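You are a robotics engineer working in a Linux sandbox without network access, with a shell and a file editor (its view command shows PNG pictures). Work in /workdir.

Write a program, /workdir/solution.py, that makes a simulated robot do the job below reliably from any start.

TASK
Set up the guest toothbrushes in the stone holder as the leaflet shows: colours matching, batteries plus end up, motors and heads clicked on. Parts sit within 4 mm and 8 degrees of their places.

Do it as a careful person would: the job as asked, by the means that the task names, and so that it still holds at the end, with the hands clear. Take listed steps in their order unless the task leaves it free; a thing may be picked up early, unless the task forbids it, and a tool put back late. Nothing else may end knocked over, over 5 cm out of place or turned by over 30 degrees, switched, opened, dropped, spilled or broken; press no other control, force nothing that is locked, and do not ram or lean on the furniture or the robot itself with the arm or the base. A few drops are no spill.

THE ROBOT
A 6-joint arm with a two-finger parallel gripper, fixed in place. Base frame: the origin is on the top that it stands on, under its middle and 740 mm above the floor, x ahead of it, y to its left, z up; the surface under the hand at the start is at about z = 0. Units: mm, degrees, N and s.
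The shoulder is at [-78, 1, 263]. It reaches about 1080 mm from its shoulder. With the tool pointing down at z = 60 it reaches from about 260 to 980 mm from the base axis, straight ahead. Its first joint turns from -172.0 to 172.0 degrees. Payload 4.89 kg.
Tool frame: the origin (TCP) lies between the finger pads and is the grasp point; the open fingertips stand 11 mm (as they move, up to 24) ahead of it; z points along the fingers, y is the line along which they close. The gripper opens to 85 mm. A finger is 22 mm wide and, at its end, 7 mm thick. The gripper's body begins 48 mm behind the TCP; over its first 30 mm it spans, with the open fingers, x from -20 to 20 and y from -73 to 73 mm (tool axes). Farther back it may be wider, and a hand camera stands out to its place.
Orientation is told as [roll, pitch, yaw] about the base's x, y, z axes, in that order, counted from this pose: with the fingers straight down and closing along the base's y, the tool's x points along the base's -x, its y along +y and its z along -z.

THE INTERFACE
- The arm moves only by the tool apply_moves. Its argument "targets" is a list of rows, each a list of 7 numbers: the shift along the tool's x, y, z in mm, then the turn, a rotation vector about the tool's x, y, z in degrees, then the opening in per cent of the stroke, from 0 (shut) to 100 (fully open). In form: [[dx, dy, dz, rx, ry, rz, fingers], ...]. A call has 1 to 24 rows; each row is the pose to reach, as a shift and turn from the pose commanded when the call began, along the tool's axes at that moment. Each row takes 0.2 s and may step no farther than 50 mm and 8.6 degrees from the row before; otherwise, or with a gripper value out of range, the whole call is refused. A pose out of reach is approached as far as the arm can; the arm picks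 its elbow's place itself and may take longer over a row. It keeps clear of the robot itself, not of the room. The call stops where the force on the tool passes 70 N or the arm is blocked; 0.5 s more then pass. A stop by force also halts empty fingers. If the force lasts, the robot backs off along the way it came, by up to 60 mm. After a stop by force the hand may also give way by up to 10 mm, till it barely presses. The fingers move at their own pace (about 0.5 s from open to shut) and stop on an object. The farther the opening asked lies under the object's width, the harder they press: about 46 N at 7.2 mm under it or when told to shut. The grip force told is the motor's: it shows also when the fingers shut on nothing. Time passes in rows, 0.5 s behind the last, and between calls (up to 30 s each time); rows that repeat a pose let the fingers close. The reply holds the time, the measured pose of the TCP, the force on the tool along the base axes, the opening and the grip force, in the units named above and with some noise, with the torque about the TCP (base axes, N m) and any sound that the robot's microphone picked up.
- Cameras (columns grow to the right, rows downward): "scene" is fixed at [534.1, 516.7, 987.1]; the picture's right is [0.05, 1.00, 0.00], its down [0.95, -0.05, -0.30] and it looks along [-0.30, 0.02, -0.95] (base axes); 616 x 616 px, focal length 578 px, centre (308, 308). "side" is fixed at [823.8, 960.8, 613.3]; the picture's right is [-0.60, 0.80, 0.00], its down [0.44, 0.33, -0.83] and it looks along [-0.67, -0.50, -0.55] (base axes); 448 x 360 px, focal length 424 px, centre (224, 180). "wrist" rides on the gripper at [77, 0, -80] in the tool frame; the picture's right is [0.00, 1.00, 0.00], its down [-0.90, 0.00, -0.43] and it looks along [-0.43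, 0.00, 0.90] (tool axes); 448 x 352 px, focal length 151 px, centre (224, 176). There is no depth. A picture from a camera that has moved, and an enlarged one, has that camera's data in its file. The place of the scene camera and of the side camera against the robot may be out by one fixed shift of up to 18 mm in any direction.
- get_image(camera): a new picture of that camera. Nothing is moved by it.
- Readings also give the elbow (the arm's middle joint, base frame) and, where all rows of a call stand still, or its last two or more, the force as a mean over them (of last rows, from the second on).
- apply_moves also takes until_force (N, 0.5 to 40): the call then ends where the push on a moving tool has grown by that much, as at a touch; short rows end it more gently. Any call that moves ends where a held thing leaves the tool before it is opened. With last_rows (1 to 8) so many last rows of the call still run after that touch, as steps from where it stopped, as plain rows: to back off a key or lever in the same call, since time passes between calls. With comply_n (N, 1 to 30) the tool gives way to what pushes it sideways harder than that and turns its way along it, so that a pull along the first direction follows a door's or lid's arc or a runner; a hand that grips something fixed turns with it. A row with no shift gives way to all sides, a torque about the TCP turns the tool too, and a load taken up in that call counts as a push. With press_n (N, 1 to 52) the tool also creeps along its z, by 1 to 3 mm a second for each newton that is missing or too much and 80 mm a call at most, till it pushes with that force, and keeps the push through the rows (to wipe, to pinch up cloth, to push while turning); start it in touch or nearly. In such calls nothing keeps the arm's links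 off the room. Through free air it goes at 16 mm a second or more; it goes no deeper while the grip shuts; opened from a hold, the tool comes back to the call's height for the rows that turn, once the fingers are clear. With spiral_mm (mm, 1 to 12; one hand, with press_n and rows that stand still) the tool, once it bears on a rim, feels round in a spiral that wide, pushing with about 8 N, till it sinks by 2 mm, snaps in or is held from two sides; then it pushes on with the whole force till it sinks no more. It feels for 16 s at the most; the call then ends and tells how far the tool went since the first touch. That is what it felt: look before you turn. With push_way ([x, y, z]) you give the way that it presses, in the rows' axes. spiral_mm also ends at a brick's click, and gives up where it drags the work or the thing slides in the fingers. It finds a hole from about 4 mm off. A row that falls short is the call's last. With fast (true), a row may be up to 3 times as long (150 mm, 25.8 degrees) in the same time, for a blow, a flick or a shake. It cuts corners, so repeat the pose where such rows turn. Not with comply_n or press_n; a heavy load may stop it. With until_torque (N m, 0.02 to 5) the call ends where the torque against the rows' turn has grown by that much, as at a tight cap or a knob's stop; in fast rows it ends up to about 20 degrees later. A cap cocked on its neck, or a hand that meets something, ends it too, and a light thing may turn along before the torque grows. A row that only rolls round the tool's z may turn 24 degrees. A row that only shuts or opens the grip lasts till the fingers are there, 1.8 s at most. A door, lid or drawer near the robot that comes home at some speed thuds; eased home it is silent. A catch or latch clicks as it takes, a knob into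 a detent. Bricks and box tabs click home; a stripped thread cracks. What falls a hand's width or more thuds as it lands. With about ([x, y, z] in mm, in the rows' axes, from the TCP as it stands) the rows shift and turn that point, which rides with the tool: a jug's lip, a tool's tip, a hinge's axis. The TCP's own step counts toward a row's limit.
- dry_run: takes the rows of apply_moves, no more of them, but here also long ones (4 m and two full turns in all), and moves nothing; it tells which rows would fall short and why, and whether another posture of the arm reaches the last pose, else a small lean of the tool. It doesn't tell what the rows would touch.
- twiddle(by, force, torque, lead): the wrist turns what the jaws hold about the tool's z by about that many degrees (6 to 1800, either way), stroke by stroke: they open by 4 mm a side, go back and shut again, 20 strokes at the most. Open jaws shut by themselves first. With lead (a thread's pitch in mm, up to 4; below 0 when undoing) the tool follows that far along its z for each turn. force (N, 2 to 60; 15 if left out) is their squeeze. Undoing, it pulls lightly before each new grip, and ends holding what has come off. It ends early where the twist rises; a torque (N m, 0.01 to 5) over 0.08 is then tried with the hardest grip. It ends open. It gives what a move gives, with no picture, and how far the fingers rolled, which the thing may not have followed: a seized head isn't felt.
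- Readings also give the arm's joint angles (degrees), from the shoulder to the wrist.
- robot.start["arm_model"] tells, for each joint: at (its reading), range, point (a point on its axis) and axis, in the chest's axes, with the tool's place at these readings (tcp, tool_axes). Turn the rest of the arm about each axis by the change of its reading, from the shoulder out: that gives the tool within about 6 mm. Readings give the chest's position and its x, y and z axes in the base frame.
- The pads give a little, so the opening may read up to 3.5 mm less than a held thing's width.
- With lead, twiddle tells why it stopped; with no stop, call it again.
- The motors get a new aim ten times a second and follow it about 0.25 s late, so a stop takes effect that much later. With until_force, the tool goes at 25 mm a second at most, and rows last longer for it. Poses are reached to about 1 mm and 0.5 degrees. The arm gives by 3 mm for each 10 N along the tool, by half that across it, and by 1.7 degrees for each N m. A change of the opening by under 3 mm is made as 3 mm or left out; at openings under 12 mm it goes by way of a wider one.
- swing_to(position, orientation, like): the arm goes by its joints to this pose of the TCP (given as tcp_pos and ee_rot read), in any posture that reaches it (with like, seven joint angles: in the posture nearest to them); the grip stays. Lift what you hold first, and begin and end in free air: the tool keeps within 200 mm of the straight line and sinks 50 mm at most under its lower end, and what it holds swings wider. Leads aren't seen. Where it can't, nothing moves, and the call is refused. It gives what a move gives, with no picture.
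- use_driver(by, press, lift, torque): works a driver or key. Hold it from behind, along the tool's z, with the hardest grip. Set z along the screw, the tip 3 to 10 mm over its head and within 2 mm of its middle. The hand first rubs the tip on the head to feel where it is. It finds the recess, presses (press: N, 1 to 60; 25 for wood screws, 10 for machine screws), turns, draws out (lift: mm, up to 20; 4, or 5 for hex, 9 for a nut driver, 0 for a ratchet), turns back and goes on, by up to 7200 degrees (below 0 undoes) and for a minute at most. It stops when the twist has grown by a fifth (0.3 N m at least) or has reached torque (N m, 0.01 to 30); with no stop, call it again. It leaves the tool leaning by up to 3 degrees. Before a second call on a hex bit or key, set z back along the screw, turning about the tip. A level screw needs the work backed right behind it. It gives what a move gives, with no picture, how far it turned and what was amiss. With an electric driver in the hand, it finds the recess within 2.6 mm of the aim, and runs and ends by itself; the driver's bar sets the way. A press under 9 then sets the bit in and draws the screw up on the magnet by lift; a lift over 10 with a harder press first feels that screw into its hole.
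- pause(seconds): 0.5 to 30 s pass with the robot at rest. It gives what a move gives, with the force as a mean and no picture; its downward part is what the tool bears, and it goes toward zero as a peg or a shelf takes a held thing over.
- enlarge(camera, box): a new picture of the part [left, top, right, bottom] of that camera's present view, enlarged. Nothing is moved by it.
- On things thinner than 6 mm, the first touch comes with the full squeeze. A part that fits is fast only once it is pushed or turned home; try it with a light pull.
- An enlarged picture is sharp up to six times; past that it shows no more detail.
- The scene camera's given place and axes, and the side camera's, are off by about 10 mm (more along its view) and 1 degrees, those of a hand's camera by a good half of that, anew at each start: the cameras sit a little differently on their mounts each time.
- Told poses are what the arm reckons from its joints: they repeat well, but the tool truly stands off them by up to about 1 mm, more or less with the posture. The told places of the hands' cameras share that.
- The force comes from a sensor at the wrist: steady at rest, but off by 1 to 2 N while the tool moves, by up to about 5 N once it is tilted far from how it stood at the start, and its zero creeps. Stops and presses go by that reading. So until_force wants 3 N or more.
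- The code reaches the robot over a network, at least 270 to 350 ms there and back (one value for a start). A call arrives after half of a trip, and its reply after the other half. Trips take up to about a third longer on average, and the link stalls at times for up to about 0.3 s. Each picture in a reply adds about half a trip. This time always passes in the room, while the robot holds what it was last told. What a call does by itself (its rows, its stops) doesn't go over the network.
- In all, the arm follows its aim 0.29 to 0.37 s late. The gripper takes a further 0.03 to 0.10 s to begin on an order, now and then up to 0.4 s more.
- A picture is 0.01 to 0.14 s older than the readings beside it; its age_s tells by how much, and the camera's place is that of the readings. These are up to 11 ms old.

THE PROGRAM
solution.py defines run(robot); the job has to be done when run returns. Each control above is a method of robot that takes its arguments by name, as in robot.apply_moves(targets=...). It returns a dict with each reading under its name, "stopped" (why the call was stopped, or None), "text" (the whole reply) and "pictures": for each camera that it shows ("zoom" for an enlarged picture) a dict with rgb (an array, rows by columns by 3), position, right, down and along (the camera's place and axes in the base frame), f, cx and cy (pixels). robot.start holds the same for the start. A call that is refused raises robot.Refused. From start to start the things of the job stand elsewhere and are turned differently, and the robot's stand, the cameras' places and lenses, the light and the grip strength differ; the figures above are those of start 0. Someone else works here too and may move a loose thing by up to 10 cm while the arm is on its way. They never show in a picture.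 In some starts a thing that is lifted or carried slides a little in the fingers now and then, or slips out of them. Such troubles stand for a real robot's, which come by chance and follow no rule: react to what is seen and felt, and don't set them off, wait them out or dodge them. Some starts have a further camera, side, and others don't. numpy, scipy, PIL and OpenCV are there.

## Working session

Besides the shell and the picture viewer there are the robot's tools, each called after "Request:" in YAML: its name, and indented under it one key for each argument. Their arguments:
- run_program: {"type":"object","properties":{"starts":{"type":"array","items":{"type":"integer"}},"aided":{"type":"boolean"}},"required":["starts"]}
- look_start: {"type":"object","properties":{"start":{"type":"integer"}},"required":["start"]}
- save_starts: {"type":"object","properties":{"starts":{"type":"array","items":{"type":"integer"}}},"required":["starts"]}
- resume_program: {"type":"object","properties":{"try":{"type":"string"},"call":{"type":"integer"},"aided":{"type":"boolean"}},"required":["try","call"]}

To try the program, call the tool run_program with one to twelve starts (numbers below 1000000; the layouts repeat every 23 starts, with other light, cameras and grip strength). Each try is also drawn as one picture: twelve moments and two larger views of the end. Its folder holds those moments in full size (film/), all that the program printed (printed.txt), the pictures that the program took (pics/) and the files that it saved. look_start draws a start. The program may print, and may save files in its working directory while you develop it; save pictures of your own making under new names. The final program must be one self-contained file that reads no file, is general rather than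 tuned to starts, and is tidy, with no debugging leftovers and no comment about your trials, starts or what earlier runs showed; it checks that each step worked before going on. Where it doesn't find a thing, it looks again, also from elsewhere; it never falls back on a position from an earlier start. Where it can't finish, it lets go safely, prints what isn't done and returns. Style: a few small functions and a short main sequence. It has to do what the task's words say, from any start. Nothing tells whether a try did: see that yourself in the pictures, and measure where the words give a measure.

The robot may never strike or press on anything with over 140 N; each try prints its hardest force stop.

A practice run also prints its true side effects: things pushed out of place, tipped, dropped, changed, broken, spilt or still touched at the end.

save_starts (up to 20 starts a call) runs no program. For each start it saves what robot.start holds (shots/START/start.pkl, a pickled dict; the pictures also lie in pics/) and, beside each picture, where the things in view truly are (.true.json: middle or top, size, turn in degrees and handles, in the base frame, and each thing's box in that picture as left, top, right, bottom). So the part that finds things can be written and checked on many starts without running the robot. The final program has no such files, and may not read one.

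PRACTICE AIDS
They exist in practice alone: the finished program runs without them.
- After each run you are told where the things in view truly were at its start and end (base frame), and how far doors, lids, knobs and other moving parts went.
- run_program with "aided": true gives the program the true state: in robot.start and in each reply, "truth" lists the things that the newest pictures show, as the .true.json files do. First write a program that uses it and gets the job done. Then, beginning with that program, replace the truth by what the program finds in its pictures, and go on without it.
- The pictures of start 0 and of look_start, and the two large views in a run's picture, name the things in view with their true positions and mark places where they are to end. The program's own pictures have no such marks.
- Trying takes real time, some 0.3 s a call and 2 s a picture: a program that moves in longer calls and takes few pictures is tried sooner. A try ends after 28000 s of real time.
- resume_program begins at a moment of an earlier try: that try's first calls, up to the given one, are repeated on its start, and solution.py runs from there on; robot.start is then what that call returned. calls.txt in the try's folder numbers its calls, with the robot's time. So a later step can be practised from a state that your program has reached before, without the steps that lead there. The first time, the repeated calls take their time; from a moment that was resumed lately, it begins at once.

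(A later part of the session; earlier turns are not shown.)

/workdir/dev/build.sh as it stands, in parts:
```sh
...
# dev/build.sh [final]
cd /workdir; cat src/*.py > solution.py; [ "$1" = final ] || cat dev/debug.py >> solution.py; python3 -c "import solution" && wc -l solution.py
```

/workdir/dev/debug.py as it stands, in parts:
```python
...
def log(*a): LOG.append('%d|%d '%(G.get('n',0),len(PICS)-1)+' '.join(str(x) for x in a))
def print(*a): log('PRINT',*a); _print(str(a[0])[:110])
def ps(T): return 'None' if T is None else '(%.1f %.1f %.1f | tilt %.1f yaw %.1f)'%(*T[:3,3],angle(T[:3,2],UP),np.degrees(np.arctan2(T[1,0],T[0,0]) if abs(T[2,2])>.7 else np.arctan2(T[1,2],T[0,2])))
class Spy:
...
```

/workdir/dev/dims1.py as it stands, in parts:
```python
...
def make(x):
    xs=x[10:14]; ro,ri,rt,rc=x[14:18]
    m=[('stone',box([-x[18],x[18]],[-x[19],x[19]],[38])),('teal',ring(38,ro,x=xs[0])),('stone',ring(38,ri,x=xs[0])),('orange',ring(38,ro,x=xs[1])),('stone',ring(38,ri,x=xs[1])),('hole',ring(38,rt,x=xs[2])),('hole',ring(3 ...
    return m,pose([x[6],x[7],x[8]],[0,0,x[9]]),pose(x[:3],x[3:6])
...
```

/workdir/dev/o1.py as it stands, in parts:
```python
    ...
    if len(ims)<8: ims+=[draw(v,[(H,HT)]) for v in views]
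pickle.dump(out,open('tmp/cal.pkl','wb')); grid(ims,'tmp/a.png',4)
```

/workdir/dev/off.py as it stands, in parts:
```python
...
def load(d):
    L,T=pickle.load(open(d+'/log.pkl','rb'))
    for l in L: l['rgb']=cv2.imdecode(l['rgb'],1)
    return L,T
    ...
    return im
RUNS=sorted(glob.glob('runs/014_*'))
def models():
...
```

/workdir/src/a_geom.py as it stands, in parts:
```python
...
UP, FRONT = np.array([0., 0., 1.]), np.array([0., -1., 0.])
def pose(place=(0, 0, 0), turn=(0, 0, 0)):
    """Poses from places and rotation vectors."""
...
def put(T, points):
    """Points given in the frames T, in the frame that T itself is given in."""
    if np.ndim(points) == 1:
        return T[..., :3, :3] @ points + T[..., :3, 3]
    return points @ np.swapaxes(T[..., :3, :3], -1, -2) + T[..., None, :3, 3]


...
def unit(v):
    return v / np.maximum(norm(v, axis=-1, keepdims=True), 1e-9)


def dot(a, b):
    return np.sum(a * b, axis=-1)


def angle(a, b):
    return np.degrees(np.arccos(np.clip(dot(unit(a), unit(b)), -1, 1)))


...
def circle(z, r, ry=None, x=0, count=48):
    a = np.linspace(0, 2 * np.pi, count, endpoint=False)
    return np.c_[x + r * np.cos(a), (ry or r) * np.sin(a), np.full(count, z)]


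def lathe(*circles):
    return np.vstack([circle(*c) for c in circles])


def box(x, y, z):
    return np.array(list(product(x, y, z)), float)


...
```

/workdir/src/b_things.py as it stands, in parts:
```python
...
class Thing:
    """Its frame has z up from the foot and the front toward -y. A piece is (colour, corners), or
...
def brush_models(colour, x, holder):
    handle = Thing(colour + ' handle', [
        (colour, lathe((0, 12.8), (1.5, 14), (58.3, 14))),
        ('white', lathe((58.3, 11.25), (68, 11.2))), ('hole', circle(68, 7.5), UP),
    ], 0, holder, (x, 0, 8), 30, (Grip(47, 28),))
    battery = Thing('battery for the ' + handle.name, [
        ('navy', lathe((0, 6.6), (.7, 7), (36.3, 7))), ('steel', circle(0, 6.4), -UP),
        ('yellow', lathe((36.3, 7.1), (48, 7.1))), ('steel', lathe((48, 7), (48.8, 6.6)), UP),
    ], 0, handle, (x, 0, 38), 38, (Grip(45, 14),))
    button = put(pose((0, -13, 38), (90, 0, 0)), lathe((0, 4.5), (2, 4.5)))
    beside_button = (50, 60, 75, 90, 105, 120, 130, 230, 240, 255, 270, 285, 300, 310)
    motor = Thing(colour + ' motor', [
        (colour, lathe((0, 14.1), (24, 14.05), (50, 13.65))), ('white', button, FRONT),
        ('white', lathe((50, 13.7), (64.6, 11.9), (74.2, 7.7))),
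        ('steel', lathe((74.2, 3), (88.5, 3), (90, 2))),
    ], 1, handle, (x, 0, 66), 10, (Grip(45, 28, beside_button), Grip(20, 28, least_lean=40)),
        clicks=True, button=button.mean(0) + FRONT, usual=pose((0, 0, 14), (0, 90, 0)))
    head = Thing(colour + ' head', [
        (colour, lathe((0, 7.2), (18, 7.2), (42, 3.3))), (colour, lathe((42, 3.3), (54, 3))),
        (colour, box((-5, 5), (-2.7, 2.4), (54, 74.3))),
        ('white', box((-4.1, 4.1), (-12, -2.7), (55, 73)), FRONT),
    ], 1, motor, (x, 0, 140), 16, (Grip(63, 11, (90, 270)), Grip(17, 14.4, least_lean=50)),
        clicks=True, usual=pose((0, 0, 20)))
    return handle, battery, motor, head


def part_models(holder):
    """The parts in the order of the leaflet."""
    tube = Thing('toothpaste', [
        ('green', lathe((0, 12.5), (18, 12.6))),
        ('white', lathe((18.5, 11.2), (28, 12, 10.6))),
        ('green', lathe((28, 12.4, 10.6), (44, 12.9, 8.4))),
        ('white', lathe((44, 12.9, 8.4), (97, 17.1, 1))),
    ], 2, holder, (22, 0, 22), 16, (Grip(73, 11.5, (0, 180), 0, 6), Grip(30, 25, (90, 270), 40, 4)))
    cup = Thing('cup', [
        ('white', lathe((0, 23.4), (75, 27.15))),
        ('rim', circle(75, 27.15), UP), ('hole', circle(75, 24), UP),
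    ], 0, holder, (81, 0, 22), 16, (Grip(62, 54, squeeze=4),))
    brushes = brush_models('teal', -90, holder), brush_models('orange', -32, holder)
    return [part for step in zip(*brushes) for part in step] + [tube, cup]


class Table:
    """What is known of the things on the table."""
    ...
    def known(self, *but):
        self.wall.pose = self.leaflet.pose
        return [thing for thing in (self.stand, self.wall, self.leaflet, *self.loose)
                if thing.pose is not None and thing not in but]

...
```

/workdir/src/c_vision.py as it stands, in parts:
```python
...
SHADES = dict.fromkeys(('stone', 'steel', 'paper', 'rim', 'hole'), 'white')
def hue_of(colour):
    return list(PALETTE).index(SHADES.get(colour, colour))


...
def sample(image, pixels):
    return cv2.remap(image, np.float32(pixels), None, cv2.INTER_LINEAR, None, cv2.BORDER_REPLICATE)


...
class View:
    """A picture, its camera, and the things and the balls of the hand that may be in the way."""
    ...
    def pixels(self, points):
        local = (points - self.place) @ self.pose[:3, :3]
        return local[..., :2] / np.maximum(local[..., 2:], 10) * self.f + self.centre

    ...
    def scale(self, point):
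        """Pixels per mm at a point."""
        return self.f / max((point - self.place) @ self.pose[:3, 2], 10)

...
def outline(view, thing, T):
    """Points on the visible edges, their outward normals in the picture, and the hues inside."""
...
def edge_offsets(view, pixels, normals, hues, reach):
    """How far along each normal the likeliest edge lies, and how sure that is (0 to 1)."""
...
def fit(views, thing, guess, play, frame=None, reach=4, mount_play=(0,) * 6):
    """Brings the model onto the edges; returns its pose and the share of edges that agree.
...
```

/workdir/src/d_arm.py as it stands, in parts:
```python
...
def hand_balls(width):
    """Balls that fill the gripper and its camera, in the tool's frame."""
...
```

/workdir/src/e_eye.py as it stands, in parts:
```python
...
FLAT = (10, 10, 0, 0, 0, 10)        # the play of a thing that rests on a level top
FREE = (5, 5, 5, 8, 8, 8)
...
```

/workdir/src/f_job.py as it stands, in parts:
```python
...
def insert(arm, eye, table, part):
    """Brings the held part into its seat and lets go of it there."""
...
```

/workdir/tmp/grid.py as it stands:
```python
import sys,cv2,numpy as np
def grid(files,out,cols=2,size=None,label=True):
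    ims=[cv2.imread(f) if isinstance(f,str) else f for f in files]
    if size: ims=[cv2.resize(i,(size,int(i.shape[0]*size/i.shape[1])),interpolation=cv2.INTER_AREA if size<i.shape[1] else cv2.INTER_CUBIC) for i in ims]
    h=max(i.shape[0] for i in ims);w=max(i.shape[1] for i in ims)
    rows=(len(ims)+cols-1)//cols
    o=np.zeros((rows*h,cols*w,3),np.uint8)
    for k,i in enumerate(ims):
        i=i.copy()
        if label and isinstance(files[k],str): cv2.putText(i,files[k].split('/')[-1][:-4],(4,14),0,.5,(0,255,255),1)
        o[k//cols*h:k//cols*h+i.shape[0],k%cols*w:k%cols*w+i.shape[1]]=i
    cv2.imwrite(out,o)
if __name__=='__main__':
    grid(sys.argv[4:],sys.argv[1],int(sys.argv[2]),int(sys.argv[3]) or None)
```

View /workdir/tmp/a.png

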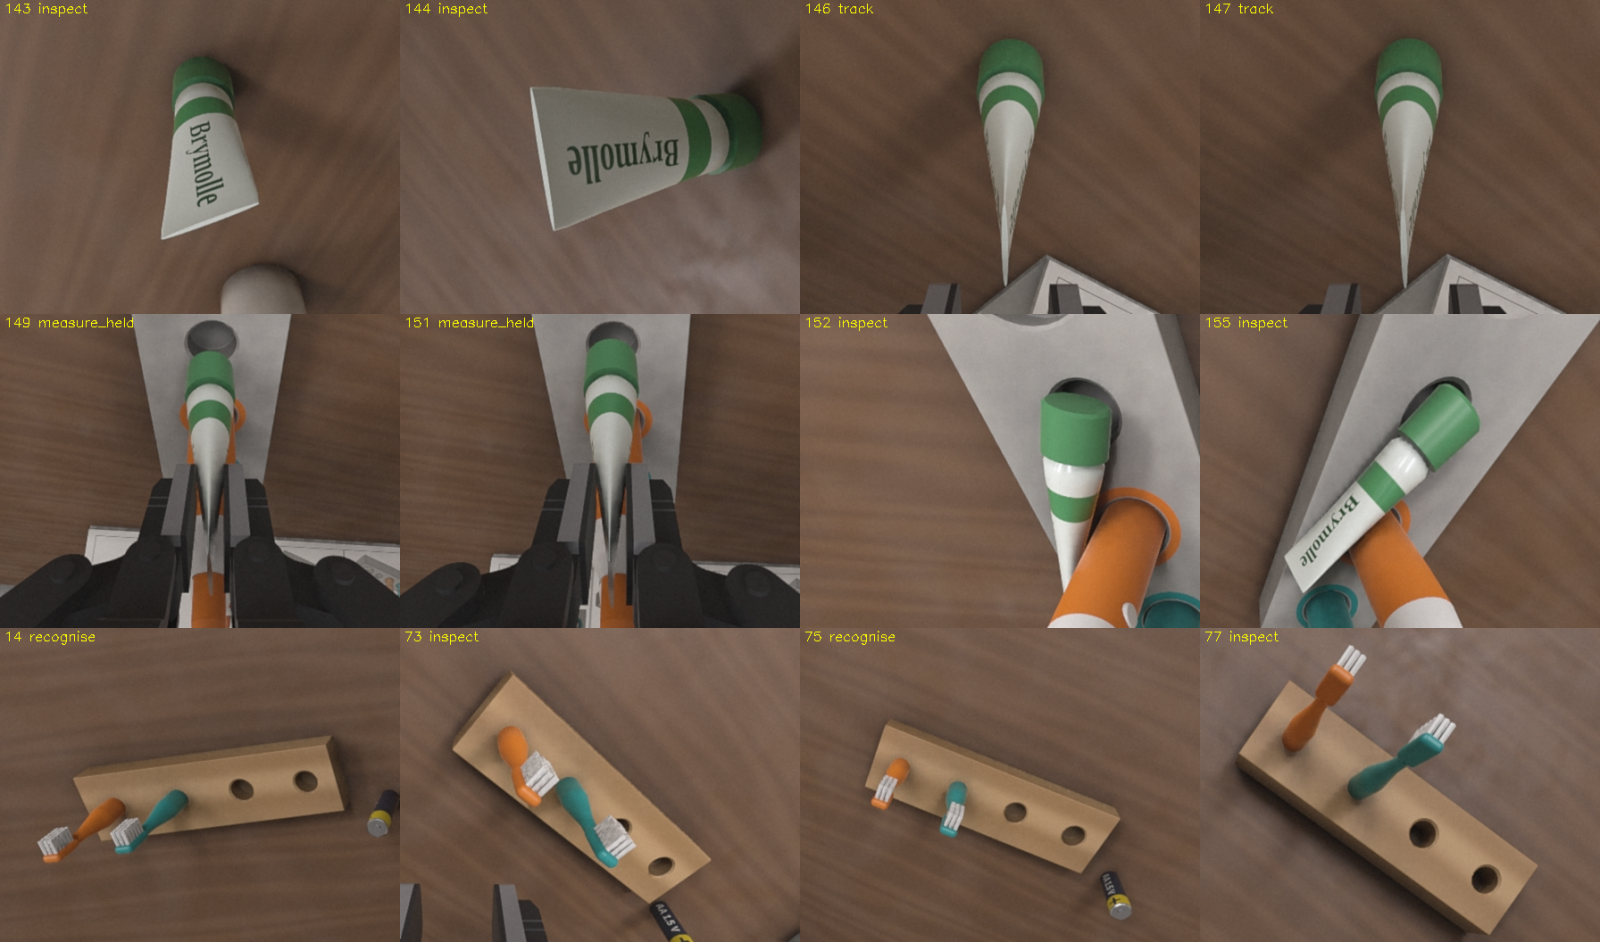

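```bash
cd /workdir && cat > dev/off2.py <<'EOF'
import pickle,glob,sys,time,os
sys.path.insert(0,'tmp')
from grid import grid
for f in sorted(glob.glob('src/*.py')): exec(open(f).read())
np.set_printoptions(precision=2,suppress=True,linewidth=200)
def load(d):
    return pickle.load(open(d+'/log.pkl','rb'))[0]
def draw(v,pairs,z=1.,text=''):
    im=cv2.resize(v.rgb[:,:,::-1],None,fx=z,fy=z,interpolation=cv2.INTER_CUBIC)
    for k,(th,T) in enumerate(pairs):
        for u in (v.pixels(outline(v,th,T)[0])+.5)*z-.5: cv2.circle(im,(int(round(u[0])),int(round(u[1]))),1,[(255,0,255),(0,255,255),(255,255,0)][k%3],-1)
    cv2.putText(im,text,(4,18),0,.6,(0,255,255),2)
    return im
def scene(L,i,table=None):
    """view and table as they were at picture i"""
    l=dict(L[i]); l['rgb']=cv2.imdecode(l['rgb'],1)
    if table is None:
        table=Table()
        for t in (table.leaflet,*table.loose): t.pose=l['poses'].get(t.name)
    b=hand_balls(l['width']); b=b[norm(b[:,:3]-(84,0,-96),axis=1)>45]; b[:,:3]=put(l['tool'],b[:,:3])
    last=L[-1]
    return View(l,last['mount'],last['stone'],table.known(),b),table
def by(table,name): return [t for t in table.loose if t.name==name][0]
def ps(T): return 'None' if T is None else '(%.1f %.1f %.1f | tilt %.1f yaw %.1f)'%(*T[:3,3],angle(T[:3,2],UP),np.degrees(np.arctan2(T[1,0],T[0,0]) if abs(T[2,2])>.7 else np.arctan2(T[1,2],T[0,2])))
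EOF
cat > dev/p1.py <<'EOF'
exec(open('dev/off2.py').read())
L=load('runs/015_start3'); ims=[]
for i in (143,144,147,149):
    v,tb=scene(L,i); t=by(tb,'toothpaste'); T=t.pose
    if i<148: T=L[147]['poses']['toothpaste']
    ims.append(draw(v,[(t,T)],1.8,str(i)))
grid(ims,'tmp/a.png',2)
EOF
python3 dev/p1.py
```

```text
(no output)
```

View /workdir/tmp/a.png

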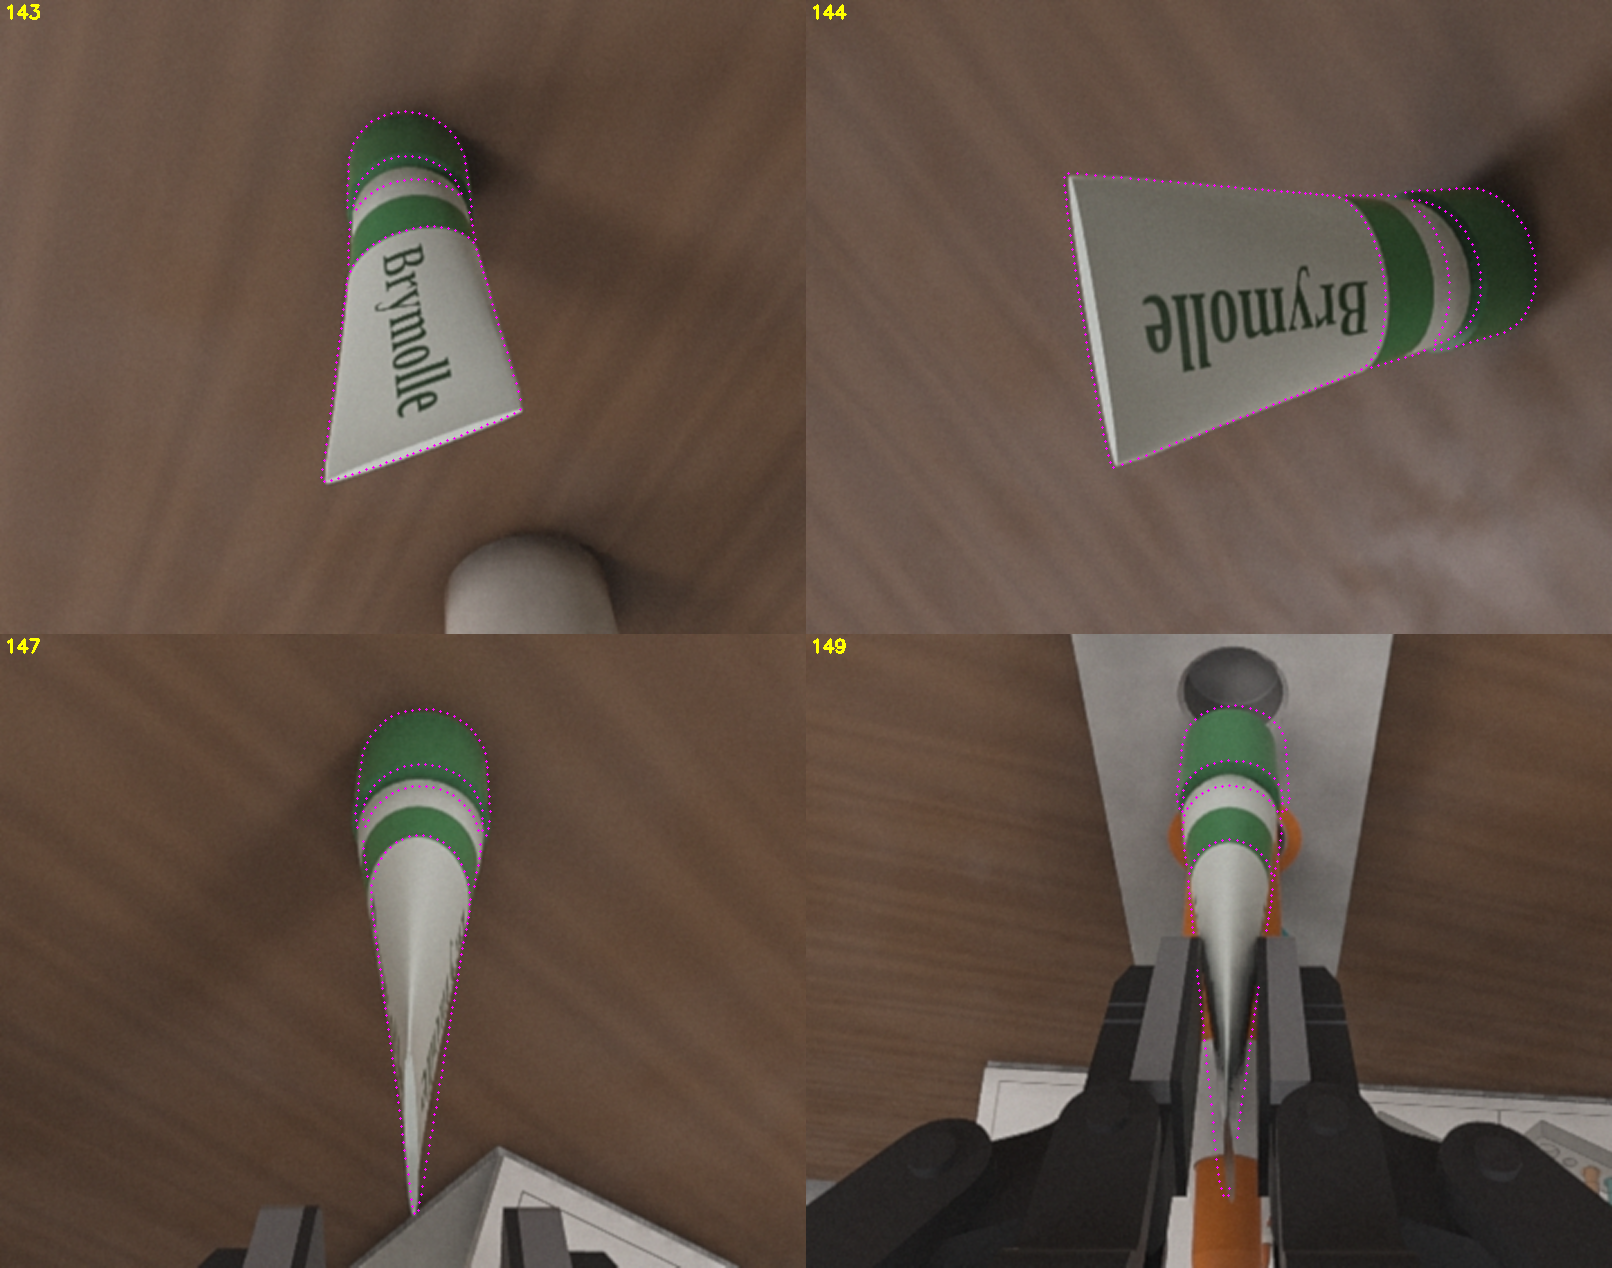

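```bash
cd /workdir && cat > dev/p2.py <<'EOF'
exec(open('dev/off2.py').read())
from scipy.optimize import least_squares
from scipy.sparse import lil_matrix
CAL=pickle.load(open('tmp/cal.pkl','rb'))
def groups(kind):
    out=[]
    for d in sorted(glob.glob('runs/014_*')):
        L,T=pickle.load(open(d+'/log.pkl','rb')); mount,stone,HT=CAL[d]
        for t in T:
            if t['name'].split()[-1]!=kind: continue
            c=np.array(t['centre'],float); R=pose(c*[1,1,0],[0,0,t['yaw']]); vs=[]
            for l in L:
                if l.get('aim') is not None and l['aim']['centre']==t['centre']:
                    l=dict(l,rgb=cv2.imdecode(l['rgb'],1)); b=hand_balls(l['width']); b=b[b[:,0]<40]; b[:,:3]=put(l['tool'],b[:,:3])
                    vs.append(View(l,mount,stone,[Table().stand],b))
            if len(vs)<2: continue
            h=sum(sample(np.dstack(v.hues[3:5]),v.pixels(c+[[0,0,0],[0,0,-10]])[None])[0].sum(0) for v in vs)
            P=R@pose((-45,0,14),(0,90,0)) if kind=='motor' else R@pose((0,2.4,20)) if kind=='head' else R
            out.append([vs,P,'teal' if h[0]>h[1] else 'orange',kind not in('motor','head')])
    return out
def own(d,idx,name,level):
    L=load(d); vs=[]; tb=None
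    for i in idx:
        v,tb=scene(L,i,tb); vs.append(v)
    for v in vs: v.things=[t for t in v.things if t.name!=name]
    return [vs,L[idx[-1]+1]['poses'][name],'teal' if 'teal' in name else 'orange',level]
def observe(v,th,T,reach):
    pts,nor,hues=outline(v,th,T); px=v.pixels(pts); s=v.scale(put(T,th.middle))
    off,sure=edge_offsets(v,px,nor,hues,np.clip(reach*s,2,40))
    hulls=[np.float32(v.pixels(put(T,p[1]))) for p in th.pieces]
    D=np.array([sd(px,h,nor) for h in hulls]); D=abs(D)+100*(np.array([hue_of(p[0]) for p in th.pieces])[:,None]!=hues)
    return px+nor*off[:,None],D.argmin(0),sure,s
def sd(px,pts,nor=None):
    h=pts[cv2.convexHull(np.float32(pts),returnPoints=False)[:,0]]; e=np.roll(h,-1,0)-h; n=unit(e[:,::-1]*(1,-1))
    d=px@n.T-dot(h,n); 
    return d.max(1) if nor is None else d.max(1)+50*(dot(n[d.argmax(1)],nor)<.8)
def refine(make,p,G,reaches=(3,1.5,1),sig=2.):
    p=np.array(p,float); p0=p.copy(); n=len(p)
    for reach in reaches:
        A=np.eye(n)/sig**2; b=(p0-p)/sig**2; qs=[]
        ths={c:[make(p+d,c) for d in np.r_[np.zeros((1,n)),np.eye(n)*.05]] for c in('teal','orange')}
        for g in G:
            vs,T,c,level=g; th=ths[c][0]
            T,q=fit(vs,th,T,(5,5,0,0,0,8) if level else FREE,reach=3); g[1]=T; qs.append(q)
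            if q<.5: continue
            obs=[observe(v,th,T,reach) for v in vs]
            def res(th,T):
                r=[]
                for v,(px,k,sure,s) in zip(vs,obs):
                    o=np.zeros(len(px))
                    for j in np.unique(k): o[k==j]=sd(px[k==j],v.pixels(put(T,th.pieces[j][1])))/s
                    r.append(o)
                return np.concatenate(r)
            r=res(th,T); w=np.concatenate([o[2] for o in obs])/(1+(r/(reach/3))**2)
            J=np.array([(res(t,T)-r)/.05 for t in ths[c][1:]]).T
            K=np.array([(res(th,T@pose(d[:3],d[3:]))-r)/.05 for d in np.eye(6)*.05]).T
            KK=K.T*w@K+np.diag([.04,.04,100 if level else .04,100 if level else .04,100 if level else .04,.04]); JK=J.T*w@K
            A+=J.T*w@J-JK@np.linalg.solve(KK,JK.T); b-=J.T*w@r-JK@np.linalg.solve(KK,K.T*w@r)
        p+=np.linalg.solve(A,b); print('q %.3f'%np.mean(qs),p)
    print('sd',np.sqrt(np.diag(inv(A))))
    return p
if __name__=='__main__':
    G=groups('toothpaste')+[own('runs/015_start3',i,'toothpaste',lv) for i,lv in (([143,144,146],1),([155,156,158,159,161,162,164,165],0),([167,168,170,171,173,174,176,177],0))]
    G.append(own('runs/015_start3',[147,146,144],'toothpaste',1))
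    def tube(p,c):
        return Thing('t',[('green',lathe((0,p[0]),(1,p[1]),(p[2],p[1]))),('white',lathe((p[3],p[4]),(p[5],p[6],p[7]),(p[8],p[9],p[10]))),('green',lathe((p[8],p[9],p[10]),(p[11],p[12],p[13]))),('white',lathe((p[11],p[12],p[13]),(p[14],p[15],p[16])))])
    refine(tube,[12,12.5,18,19.5,10,22,11.5,11.3,33,12.3,9.9,44,12.9,8.4,97,17.1,1],G,(3,2,1.5,1,1))
EOF
time python3 dev/p2.py
```

```text
q 0.796 [11.83 12.64 19.63 20.75  9.71 23.84 11.49 11.51 33.45 12.05 10.19 44.03 12.96  8.29 97.22 16.96  0.81]
q 0.865 [11.6  12.66 19.96 21.22 10.04 24.06 11.56 11.6  33.55 12.05 10.25 44.1  12.97  8.31 97.26 16.95  0.77]
q 0.865 [11.54 12.67 20.04 21.34 10.11 24.13 11.59 11.62 33.59 12.06 10.28 44.14 12.97  8.32 97.26 16.95  0.77]
q 0.864 [11.55 12.68 20.05 21.37 10.13 24.12 11.59 11.62 33.59 12.06 10.29 44.15 12.97  8.35 97.24 16.97  0.77]
q 0.864 [11.56 12.68 20.05 21.37 10.13 24.12 11.59 11.62 33.59 12.05 10.3  44.16 12.97  8.36 97.23 16.97  0.77]
sd [0.21 0.03 0.11 0.15 0.15 0.21 0.11 0.08 0.09 0.08 0.07 0.09 0.06 0.06 0.11 0.06 0.1 ]
real	0m12.095s
user	0m11.854s
sys	0m0.411s
```

```bash
cd /workdir && cat > dev/p3.py <<'EOF'
__name__='x'; exec(open('dev/p2.py').read())
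R='runs/015_start3'
def handle(p,c): return Thing('t',[(c,lathe((0,p[0]),(1.5,p[1]),(p[2],p[3]))),('white',lathe((p[2],p[4]),(p[5],p[6]))),('hole',circle(p[5],p[7]),UP)])
print('handle'); refine(handle,[12.8,14,58.3,14,11.25,68,11.2,7.5],groups('handle')+[own(R,[39,40,42],'teal handle',1),own(R,[49,50,52],'orange handle',1)],(1.5,1,1))
def bat(p,c): return Thing('t',[('navy',lathe((0,p[0]),(.7,p[1]),(p[2],p[1]))),('yellow',lathe((p[2],p[3]),(p[4],p[3]))),('steel',lathe((p[4],p[5]),(p[6],p[7])),UP)])
print('battery'); refine(bat,[6.6,7,36.3,7.1,48,7,48.8,6.6],groups('battery'),(1.5,1,1),1)
def mot(p,c): return Thing('t',[(c,lathe((0,p[0]),(24,p[1]),(p[2],p[3]))),('white',lathe((p[2],p[4]),(57,p[11]),(64.6,p[5]),(70,p[12]),(p[6],p[7]))),('steel',lathe((p[6],p[8]),(p[9]-1.5,p[8]),(p[9],p[10])))])
print('motor'); refine(mot,[14.1,14.05,50,13.65,13.7,11.9,74.2,7.7,3,90,2,13,9.8],groups('motor')+[own(R,[101,102,104],'teal motor',1),own(R,[116,117,119],'orange motor',1)],(1.5,1,1))
def head(p,c): return Thing('t',[(c,lathe((0,p[0]),(p[1],p[2]),(42,p[3]))),(c,lathe((42,p[3]),(p[5],p[4]))),(c,box((-p[6],p[6]),(p[7],p[8]),(p[5],p[9]))),('white',box((-p[10],p[10]),(p[11],p[7]),(p[12],p[13])),FRONT)])
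print('head'); refine(head,[7.2,18,7.2,3.3,3,54,5,-2.7,2.4,74.3,4.1,-12,55,73],groups('head'),(1.5,1,1))
def cup(p,c): return Thing('t',[('white',lathe((0,p[0]),(3,p[4]),(p[1],p[2]))),('rim',circle(p[1],p[2]),UP),('hole',circle(p[1],p[3]),UP)])
print('cup'); refine(cup,[23.2,75,27.15,24,23.7],groups('cup'),(2,1.5,1))
EOF
time python3 dev/p3.py; python3 - <<'EOF'
import json,glob
f=sorted(glob.glob('/workdir/shots/3/pics/*scene*.true.json'))[0]
d=json.load(open(f)); 
for t in (d if isinstance(d,list) else d.get('things',d)): print(str(t)[:220])
EOF
```

```text
handle
q 0.783 [11.63 13.92 58.21 14.06 11.27 67.42 11.21  7.57]
q 0.855 [12.8  13.91 58.17 14.07 11.26 67.24 11.25  7.52]
q 0.863 [12.77 13.91 58.16 14.07 11.26 67.19 11.27  7.51]
sd [0.58 0.02 0.08 0.02 0.04 0.04 0.03 0.02]
battery
q 0.824 [ 6.28  6.89 36.51  7.12 48.12  6.94 49.08  6.43]
q 0.844 [ 6.6   6.87 36.53  7.13 48.15  6.93 49.17  6.37]
q 0.837 [ 6.36  6.9  36.55  7.13 48.16  6.93 49.19  6.36]
sd [0.06 0.03 0.1  0.03 0.07 0.03 0.35 0.25]
motor
q 0.859 [14.05 14.09 50.01 13.52 13.57 11.94 74.07  7.88  3.02 89.92  2.12 12.9   9.63]
q 0.867 [14.04 14.09 50.01 13.51 13.55 11.95 74.05  7.91  3.05 89.92  2.24 12.89  9.59]
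q 0.868 [14.04 14.09 50.   13.51 13.55 11.94 74.05  7.9   3.08 89.9   2.34 12.89  9.8 ]
sd [0.03 0.03 0.05 0.04 0.05 0.04 0.06 0.06 0.04 0.14 0.19 0.05 2.  ]
head
q 0.847 [  7.07  17.68   7.16   3.37   3.08  53.89   4.93  -2.58   2.32  74.07   4.06 -11.9   55.23  73.14]
q 0.881 [  7.06  17.67   7.15   3.38   3.08  53.79   4.9   -2.56   2.31  74.01   4.05 -11.88  55.24  73.16]
q 0.885 [  7.06  17.67   7.15   3.38   3.09  53.7    4.87  -2.55   2.31  73.99   4.05 -11.88  55.23  73.17]
sd [0.07 0.58 0.07 0.06 0.16 0.31 0.04 0.11 0.11 0.22 0.03 0.1  0.23 0.22]
cup
q 0.756 [22.97 75.08 27.1  23.96 23.41]
q 0.763 [22.97 75.09 27.09 23.95 23.35]
q 0.763 [23.1  75.09 27.09 23.95 23.37]
sd [0.09 0.04 0.02 0.02 0.07]
{'name': 'stone holder', 'centre': [253.0, 516.0, 19.0], 'size': [240.0, 80.0, 38.0], 'yaw': 10.0, 'tilt': 0, 'foot_top_z': [0.0, 38.0], 'box': [243, 282, 399, 378]}
{'name': 'brush handle', 'centre': [266.0, 218.0, 34.0], 'size': [28.0, 28.0, 68.0], 'yaw': 5.0, 'tilt': 0, 'foot_top_z': [0.0, 68.0], 'box': [352, 502, 372, 527]}
{'name': 'battery', 'centre': [177.0, 619.0, 25.0], 'size': [14.0, 14.0, 50.0], 'yaw': 69.0, 'tilt': 0, 'foot_top_z': [0.0, 51.0], 'box': [259, 270, 270, 283]}
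{'name': 'brush handle', 'centre': [236.0, 335.0, 34.0], 'size': [28.0, 28.0, 68.0], 'yaw': 131.0, 'tilt': 0, 'foot_top_z': [0.0, 68.0], 'box': [321, 433, 339, 453]}
{'name': 'battery', 'centre': [227.0, 678.0, 25.0], 'size': [14.0, 14.0, 50.0], 'yaw': 148.0, 'tilt': 0, 'foot_top_z': [0.0, 51.0], 'box': [284, 230, 293, 245]}
{'name': 'travel toothpaste', 'centre': [56.0, 706.0, 49.0], 'size': [33.0, 25.0, 97.0], 'yaw': -141.0, 'tilt': 0, 'foot_top_z': [0.0, 97.0], 'box': [169, 220, 196, 249]}
{'name': 'rinsing cup', 'centre': [-9.0, 824.0, 38.0], 'size': [54.0, 53.0, 75.0], 'yaw': -65.0, 'tilt': 0, 'foot_top_z': [0.0, 75.0], 'box': [112, 152, 155, 196]}
{'name': 'brush motor', 'centre': [151.0, 371.0, 14.0], 'size': [28.0, 28.0, 90.0], 'yaw': -39.0, 'tilt': 91, 'foot_top_z': [-1.0, 28.0], 'box': [246, 407, 299, 444]}
{'name': 'brush head', 'centre': [270.0, 816.0, 58.0], 'size': [14.0, 19.0, 75.0], 'yaw': 85.0, 'tilt': 0, 'foot_top_z': [20.0, 95.0], 'box': [295, 136, 306, 160]}
{'name': 'brush motor', 'centre': [436.0, 364.0, 14.0], 'size': [28.0, 28.0, 90.0], 'yaw': -121.0, 'tilt': 91, 'foot_top_z': [-1.0, 28.0], 'box': [436, 374, 465, 430]}
{'name': 'brush head', 'centre': [274.0, 862.0, 58.0], 'size': [14.0, 19.0, 75.0], 'yaw': 85.0, 'tilt': 0, 'foot_top_z': [20.0, 95.0], 'box': [292, 109, 303, 134]}
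{'name': 'leaflet', 'centre': [-106.0, 404.0, 133.0], 'size': [420.0, 193.0, 265.0], 'yaw': 92.0, 'tilt': 0, 'foot_top_z': [0.0, 265.0], 'box': [0, 296, 199, 616]}
real	0m30.264s
user	0m29.883s
sys	0m0.699s
```

```bash
cd /workdir && python3 - <<'EOF'
import re
p='src/b_things.py'; s=open(p).read()
s=s.replace("""(colour, lathe((0, 12.8), (1.5, 14), (58.3, 14))),
        ('white', lathe((58.3, 11.25), (68, 11.2))), ('hole', circle(68, 7.5), UP),""","""(colour, lathe((0, 12.8), (1.5, 13.9), (58.2, 14.05))),
        ('white', lathe((58.2, 11.25), (67.3, 11.25))), ('hole', circle(67.3, 7.5), UP),""")
s=s.replace("""('navy', lathe((0, 6.6), (.7, 7), (36.3, 7))), ('steel', circle(0, 6.4), -UP),
        ('yellow', lathe((36.3, 7.1), (48, 7.1))), ('steel', lathe((48, 7), (48.8, 6.6)), UP),""","""('navy', lathe((0, 6.5), (.7, 6.9), (36.5, 6.95))), ('steel', circle(0, 6.4), -UP),
        ('yellow', lathe((36.5, 7.1), (48.1, 7.1))), ('steel', lathe((48.1, 6.9), (49, 6.4)), UP),""")
s=s.replace("lathe((0, 14.1), (24, 14.05), (50, 13.65))","lathe((0, 14.05), (24, 14.1), (50, 13.5))").replace("lathe((50, 13.7), (64.6, 11.9), (74.2, 7.7))","lathe((50, 13.55), (64.6, 12), (74, 7.9))").replace("lathe((74.2, 3), (88.5, 3), (90, 2))","lathe((74, 3.05), (88.5, 3.05), (90, 2.2))")
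s=s.replace("lathe((0, 7.2), (18, 7.2), (42, 3.3))), (colour, lathe((42, 3.3), (54, 3))","lathe((0, 7.1), (18, 7.1), (42, 3.4))), (colour, lathe((42, 3.4), (54, 3))").replace("box((-5, 5), (-2.7, 2.4), (54, 74.3))","box((-4.9, 4.9), (-2.6, 2.3), (54, 74))").replace("box((-4.1, 4.1), (-12, -2.7), (55, 73))","box((-4.1, 4.1), (-11.9, -2.6), (55.2, 73.2))")
s=s.replace("""        ('green', lathe((0, 12.5), (18, 12.6))),
        ('white', lathe((18.5, 11.2), (28, 12, 10.6))),
        ('green', lathe((28, 12.4, 10.6), (44, 12.9, 8.4))),
        ('white', lathe((44, 12.9, 8.4), (97, 17.1, 1))),""","""        ('green', lathe((0, 11.6), (1, 12.65), (20, 12.65))),
        ('white', lathe((21.4, 10.1), (24, 11.6), (33.6, 12.05, 10.3))),
        ('green', lathe((33.6, 12.05, 10.3), (44.1, 13, 8.35))),
        ('white', lathe((44.1, 13, 8.35), (97.2, 17, .8))),""")
s=s.replace("lathe((0, 23.4), (75, 27.15))","lathe((0, 23.2), (75, 27.1))").replace("circle(75, 27.15)","circle(75, 27.1)")
open(p,'w').write(s)
EOF
grep -h -o '"name": "[a-z ]*block"[^}]*' shots/3/pics/*.true.json | head -2; cat > dev/p1.py <<'EOF'
exec(open('dev/off2.py').read())
L=load('runs/015_start3'); ims=[]
print([t for t in L[73]['truth'] if 'block' in t['name']])
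for i in (14,73,75,77,81,83):
    v,tb=scene(L,i); t=tb.block
    T,q=fit([v],t,pose((270,793,0),(0,0,85)),FLAT); print(ps(T),q)
    ims.append(draw(v,[(t,T)],1.2,str(i)))
grid(ims,'tmp/a.png',3)
EOF
python3 dev/p1.py
```

```text
[{'name': 'peg block', 'centre': [266.0, 793.0, 16.0], 'size': [180.0, 50.0, 32.0], 'yaw': 85.0, 'tilt': 0, 'foot_top_z': [0.0, 32.0]}]
(269.0 794.2 0.0 | tilt 0.0 yaw 87.1) 0.24899401106620553
(269.4 792.4 0.0 | tilt 0.0 yaw 84.7) 0.4748734474121106
(271.2 791.1 0.0 | tilt 0.0 yaw 84.6) 0.45712194372511916
(273.0 791.5 0.0 | tilt 0.0 yaw 84.7) 0.47688983327556544
(265.9 794.4 0.0 | tilt 0.0 yaw 84.7) 0.5068889433795549
(270.9 794.5 0.0 | tilt 0.0 yaw 84.7) 0.20292829975121474
```

View /workdir/tmp/a.png

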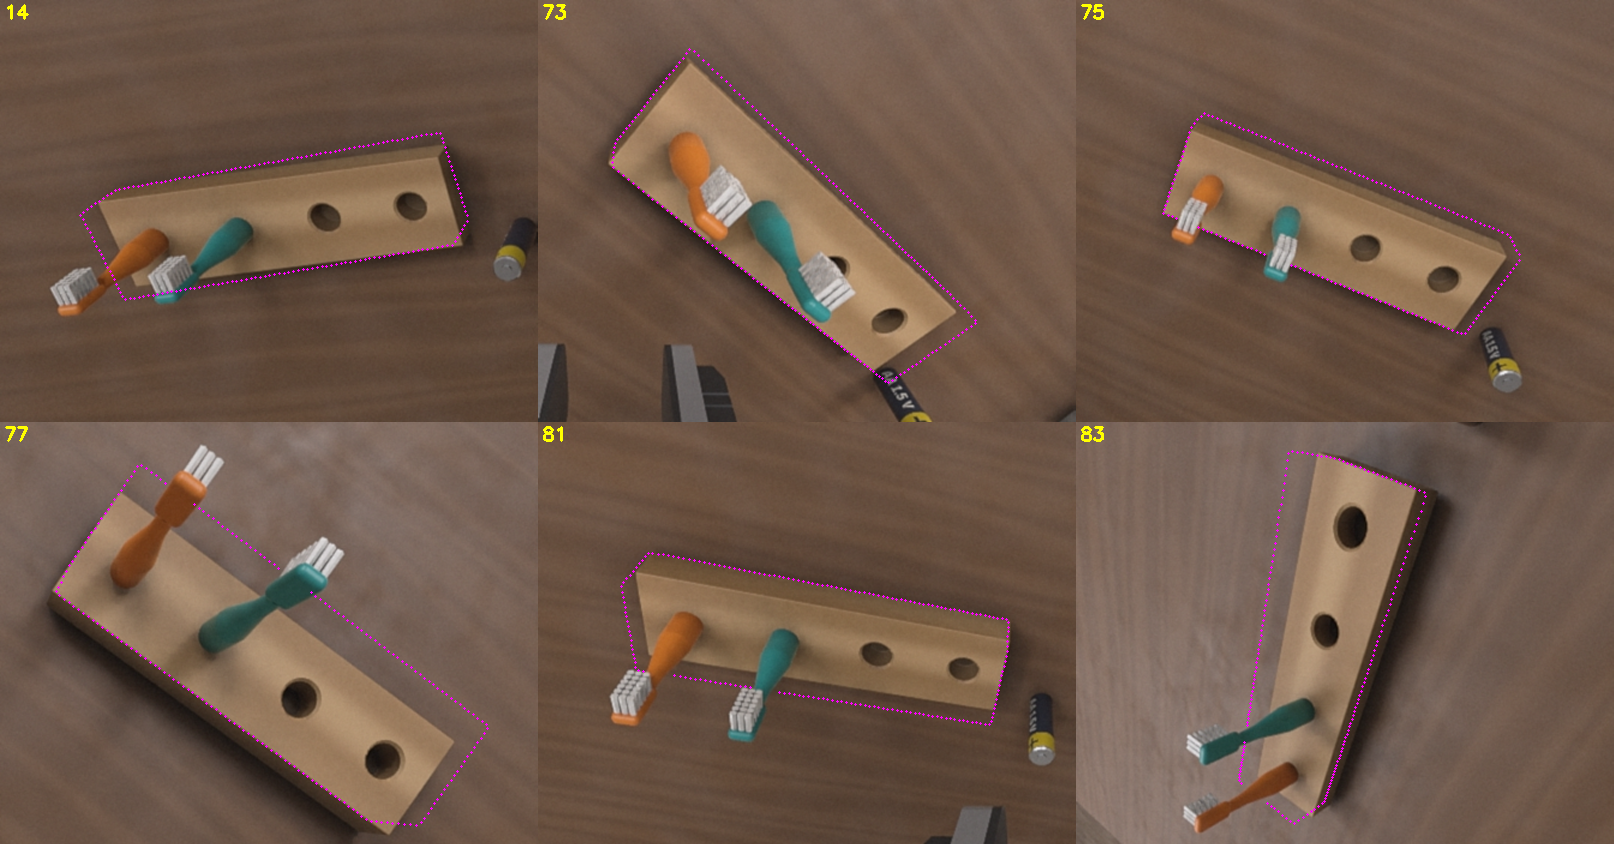

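```bash
cd /workdir && cat > dev/p3.py <<'EOF'
__name__='x'; exec(open('dev/p2.py').read())
R='runs/015_start3'; SHADES['grain']='wood'
def blk(p,c):
    b=box((-p[0],p[0]),(-p[1],p[1]),(0,p[2])); return Thing('t',[('grain',b),('wood',b[1::2],UP)])
G=[own(R,[14,72,73,75,76,77,81,82,83],'peg block',1)]; G[0][1]=pose((266,793,0),(0,0,85))
import builtins
_f=fit
def fit(*a,**k):
    T,q=_f(*a,**k); return T,q+.3
p=refine(blk,[86,22,32],G,(5,4,3,2,1),5)
print(ps(G[0][1]),[round(_f([v],blk(p,0),G[0][1],FLAT)[1],2) for v in G[0][0]])
EOF
time python3 dev/p3.py; python3 - <<'EOF'
import json,glob,numpy as np
for s in range(23):
    T={}
    fs=glob.glob(f'/workdir/shots/{s}/pics/*.true.json')
    for f in fs:
        d=json.load(open(f))
        for t in (d if isinstance(d,list) else d.get('things',d)): T[(t['name'],tuple(t['centre']))]=t
    b=[t for t in T.values() if 'block' in t['name']]; h=[t for t in T.values() if 'head' in t['name']]
    print(s,[t['size'] for t in b],[ (t['centre'],t['yaw']) for t in h])
EOF
```

```text
q 0.639 [86.26 22.12 30.24]
q 0.630 [86.45 22.37 28.66]
q 0.637 [86.59 22.6  27.59]
q 0.641 [86.7  22.78 26.97]
q 0.662 [86.76 22.89 26.9 ]
sd [0.11 0.07 0.2 ]
(267.9 792.5 0.0 | tilt 0.0 yaw 84.7) [np.float64(0.49), np.float64(0.55), np.float64(0.5), np.float64(0.54), np.float64(0.42), np.float64(0.38), np.float64(0.35), np.float64(0.43), np.float64(0.18)]
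0 [[180.0, 50.0, 32.0]] [([154.0, 818.0, 58.0], 82.0), ([161.0, 864.0, 58.0], 82.0)]
1 [] [([252.0, 785.0, 58.0], 118.0), ([231.0, 825.0, 58.0], 118.0)]
2 [] [([151.0, 801.0, 58.0], 82.0), ([157.0, 846.0, 58.0], 82.0)]
3 [] [([270.0, 816.0, 58.0], 85.0), ([274.0, 862.0, 58.0], 85.0)]
4 [[180.0, 50.0, 32.0]] [([250.0, 727.0, 58.0], 86.0), ([253.0, 773.0, 58.0], 86.0)]
5 [] [([143.0, 827.0, 58.0], 87.0), ([146.0, 872.0, 58.0], 87.0)]
6 [] []
7 [] [([147.0, 836.0, 58.0], 81.0), ([154.0, 882.0, 58.0], 81.0)]
8 [] [([189.0, 799.0, 58.0], 102.0), ([180.0, 844.0, 58.0], 102.0)]
9 [] [([183.0, 789.0, 58.0], 87.0), ([185.0, 835.0, 58.0], 87.0)]
10 [] [([237.0, 833.0, 58.0], 76.0), ([248.0, 877.0, 58.0], 76.0)]
11 [[180.0, 50.0, 32.0]] [([110.0, 719.0, 58.0], 59.0), ([134.0, 759.0, 58.0], 59.0)]
12 [] [([775.0, -265.0, 58.0], -34.0), ([813.0, -290.0, 58.0], -34.0)]
13 [[180.0, 50.0, 32.0]] [([764.0, -130.0, 58.0], -13.0), ([809.0, -140.0, 58.0], -13.0)]
14 [] [([113.0, 698.0, 58.0], 72.0), ([128.0, 741.0, 58.0], 72.0)]
15 [] [([139.0, 760.0, 58.0], 104.0), ([128.0, 805.0, 58.0], 104.0)]
16 [] [([128.0, 823.0, 58.0], 94.0), ([125.0, 869.0, 58.0], 94.0)]
17 [] [([338.0, 735.0, 58.0], 23.0), ([380.0, 753.0, 58.0], 23.0)]
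18 [[180.0, 50.0, 32.0]] [([209.0, 680.0, 58.0], 98.0), ([203.0, 725.0, 58.0], 98.0)]
19 [] [([76.0, 735.0, 58.0], 93.0), ([74.0, 781.0, 58.0], 93.0)]
20 [] []
21 [] [([261.0, 719.0, 58.0], 89.0), ([262.0, 765.0, 58.0], 89.0)]
22 [[180.0, 50.0, 32.0]] [([95.0, 702.0, 58.0], 97.0), ([90.0, 747.0, 58.0], 97.0)]
real	0m2.410s
user	0m2.500s
sys	0m0.116s
```

```bash
cd /workdir && cat > dev/p1.py <<'EOF'
exec(open('dev/off2.py').read())
L=load('runs/015_start3'); ims=[]
for i in (14,73,75,77,81,83):
    v,tb=scene(L,i); T=pose((266,793,0),(0,0,85))
    im=cv2.resize(v.rgb[:,:,::-1],None,fx=1.2,fy=1.2,interpolation=cv2.INTER_CUBIC); im=np.uint8(255*(im/255)**.7)
    for z,c in ((0,(255,0,255)),(32,(0,255,255))):
        for u in v.pixels(put(T,np.vstack([box((-90,90),(-25,25),(z,)),box((-69,-23),(0,),(32,))])))*1.2: cv2.circle(im,(int(u[0]),int(u[1])),2,c,-1)
    ims.append(im)
grid(ims,'tmp/a.png',3)
EOF
python3 dev/p1.py
```

```text
(no output)
```

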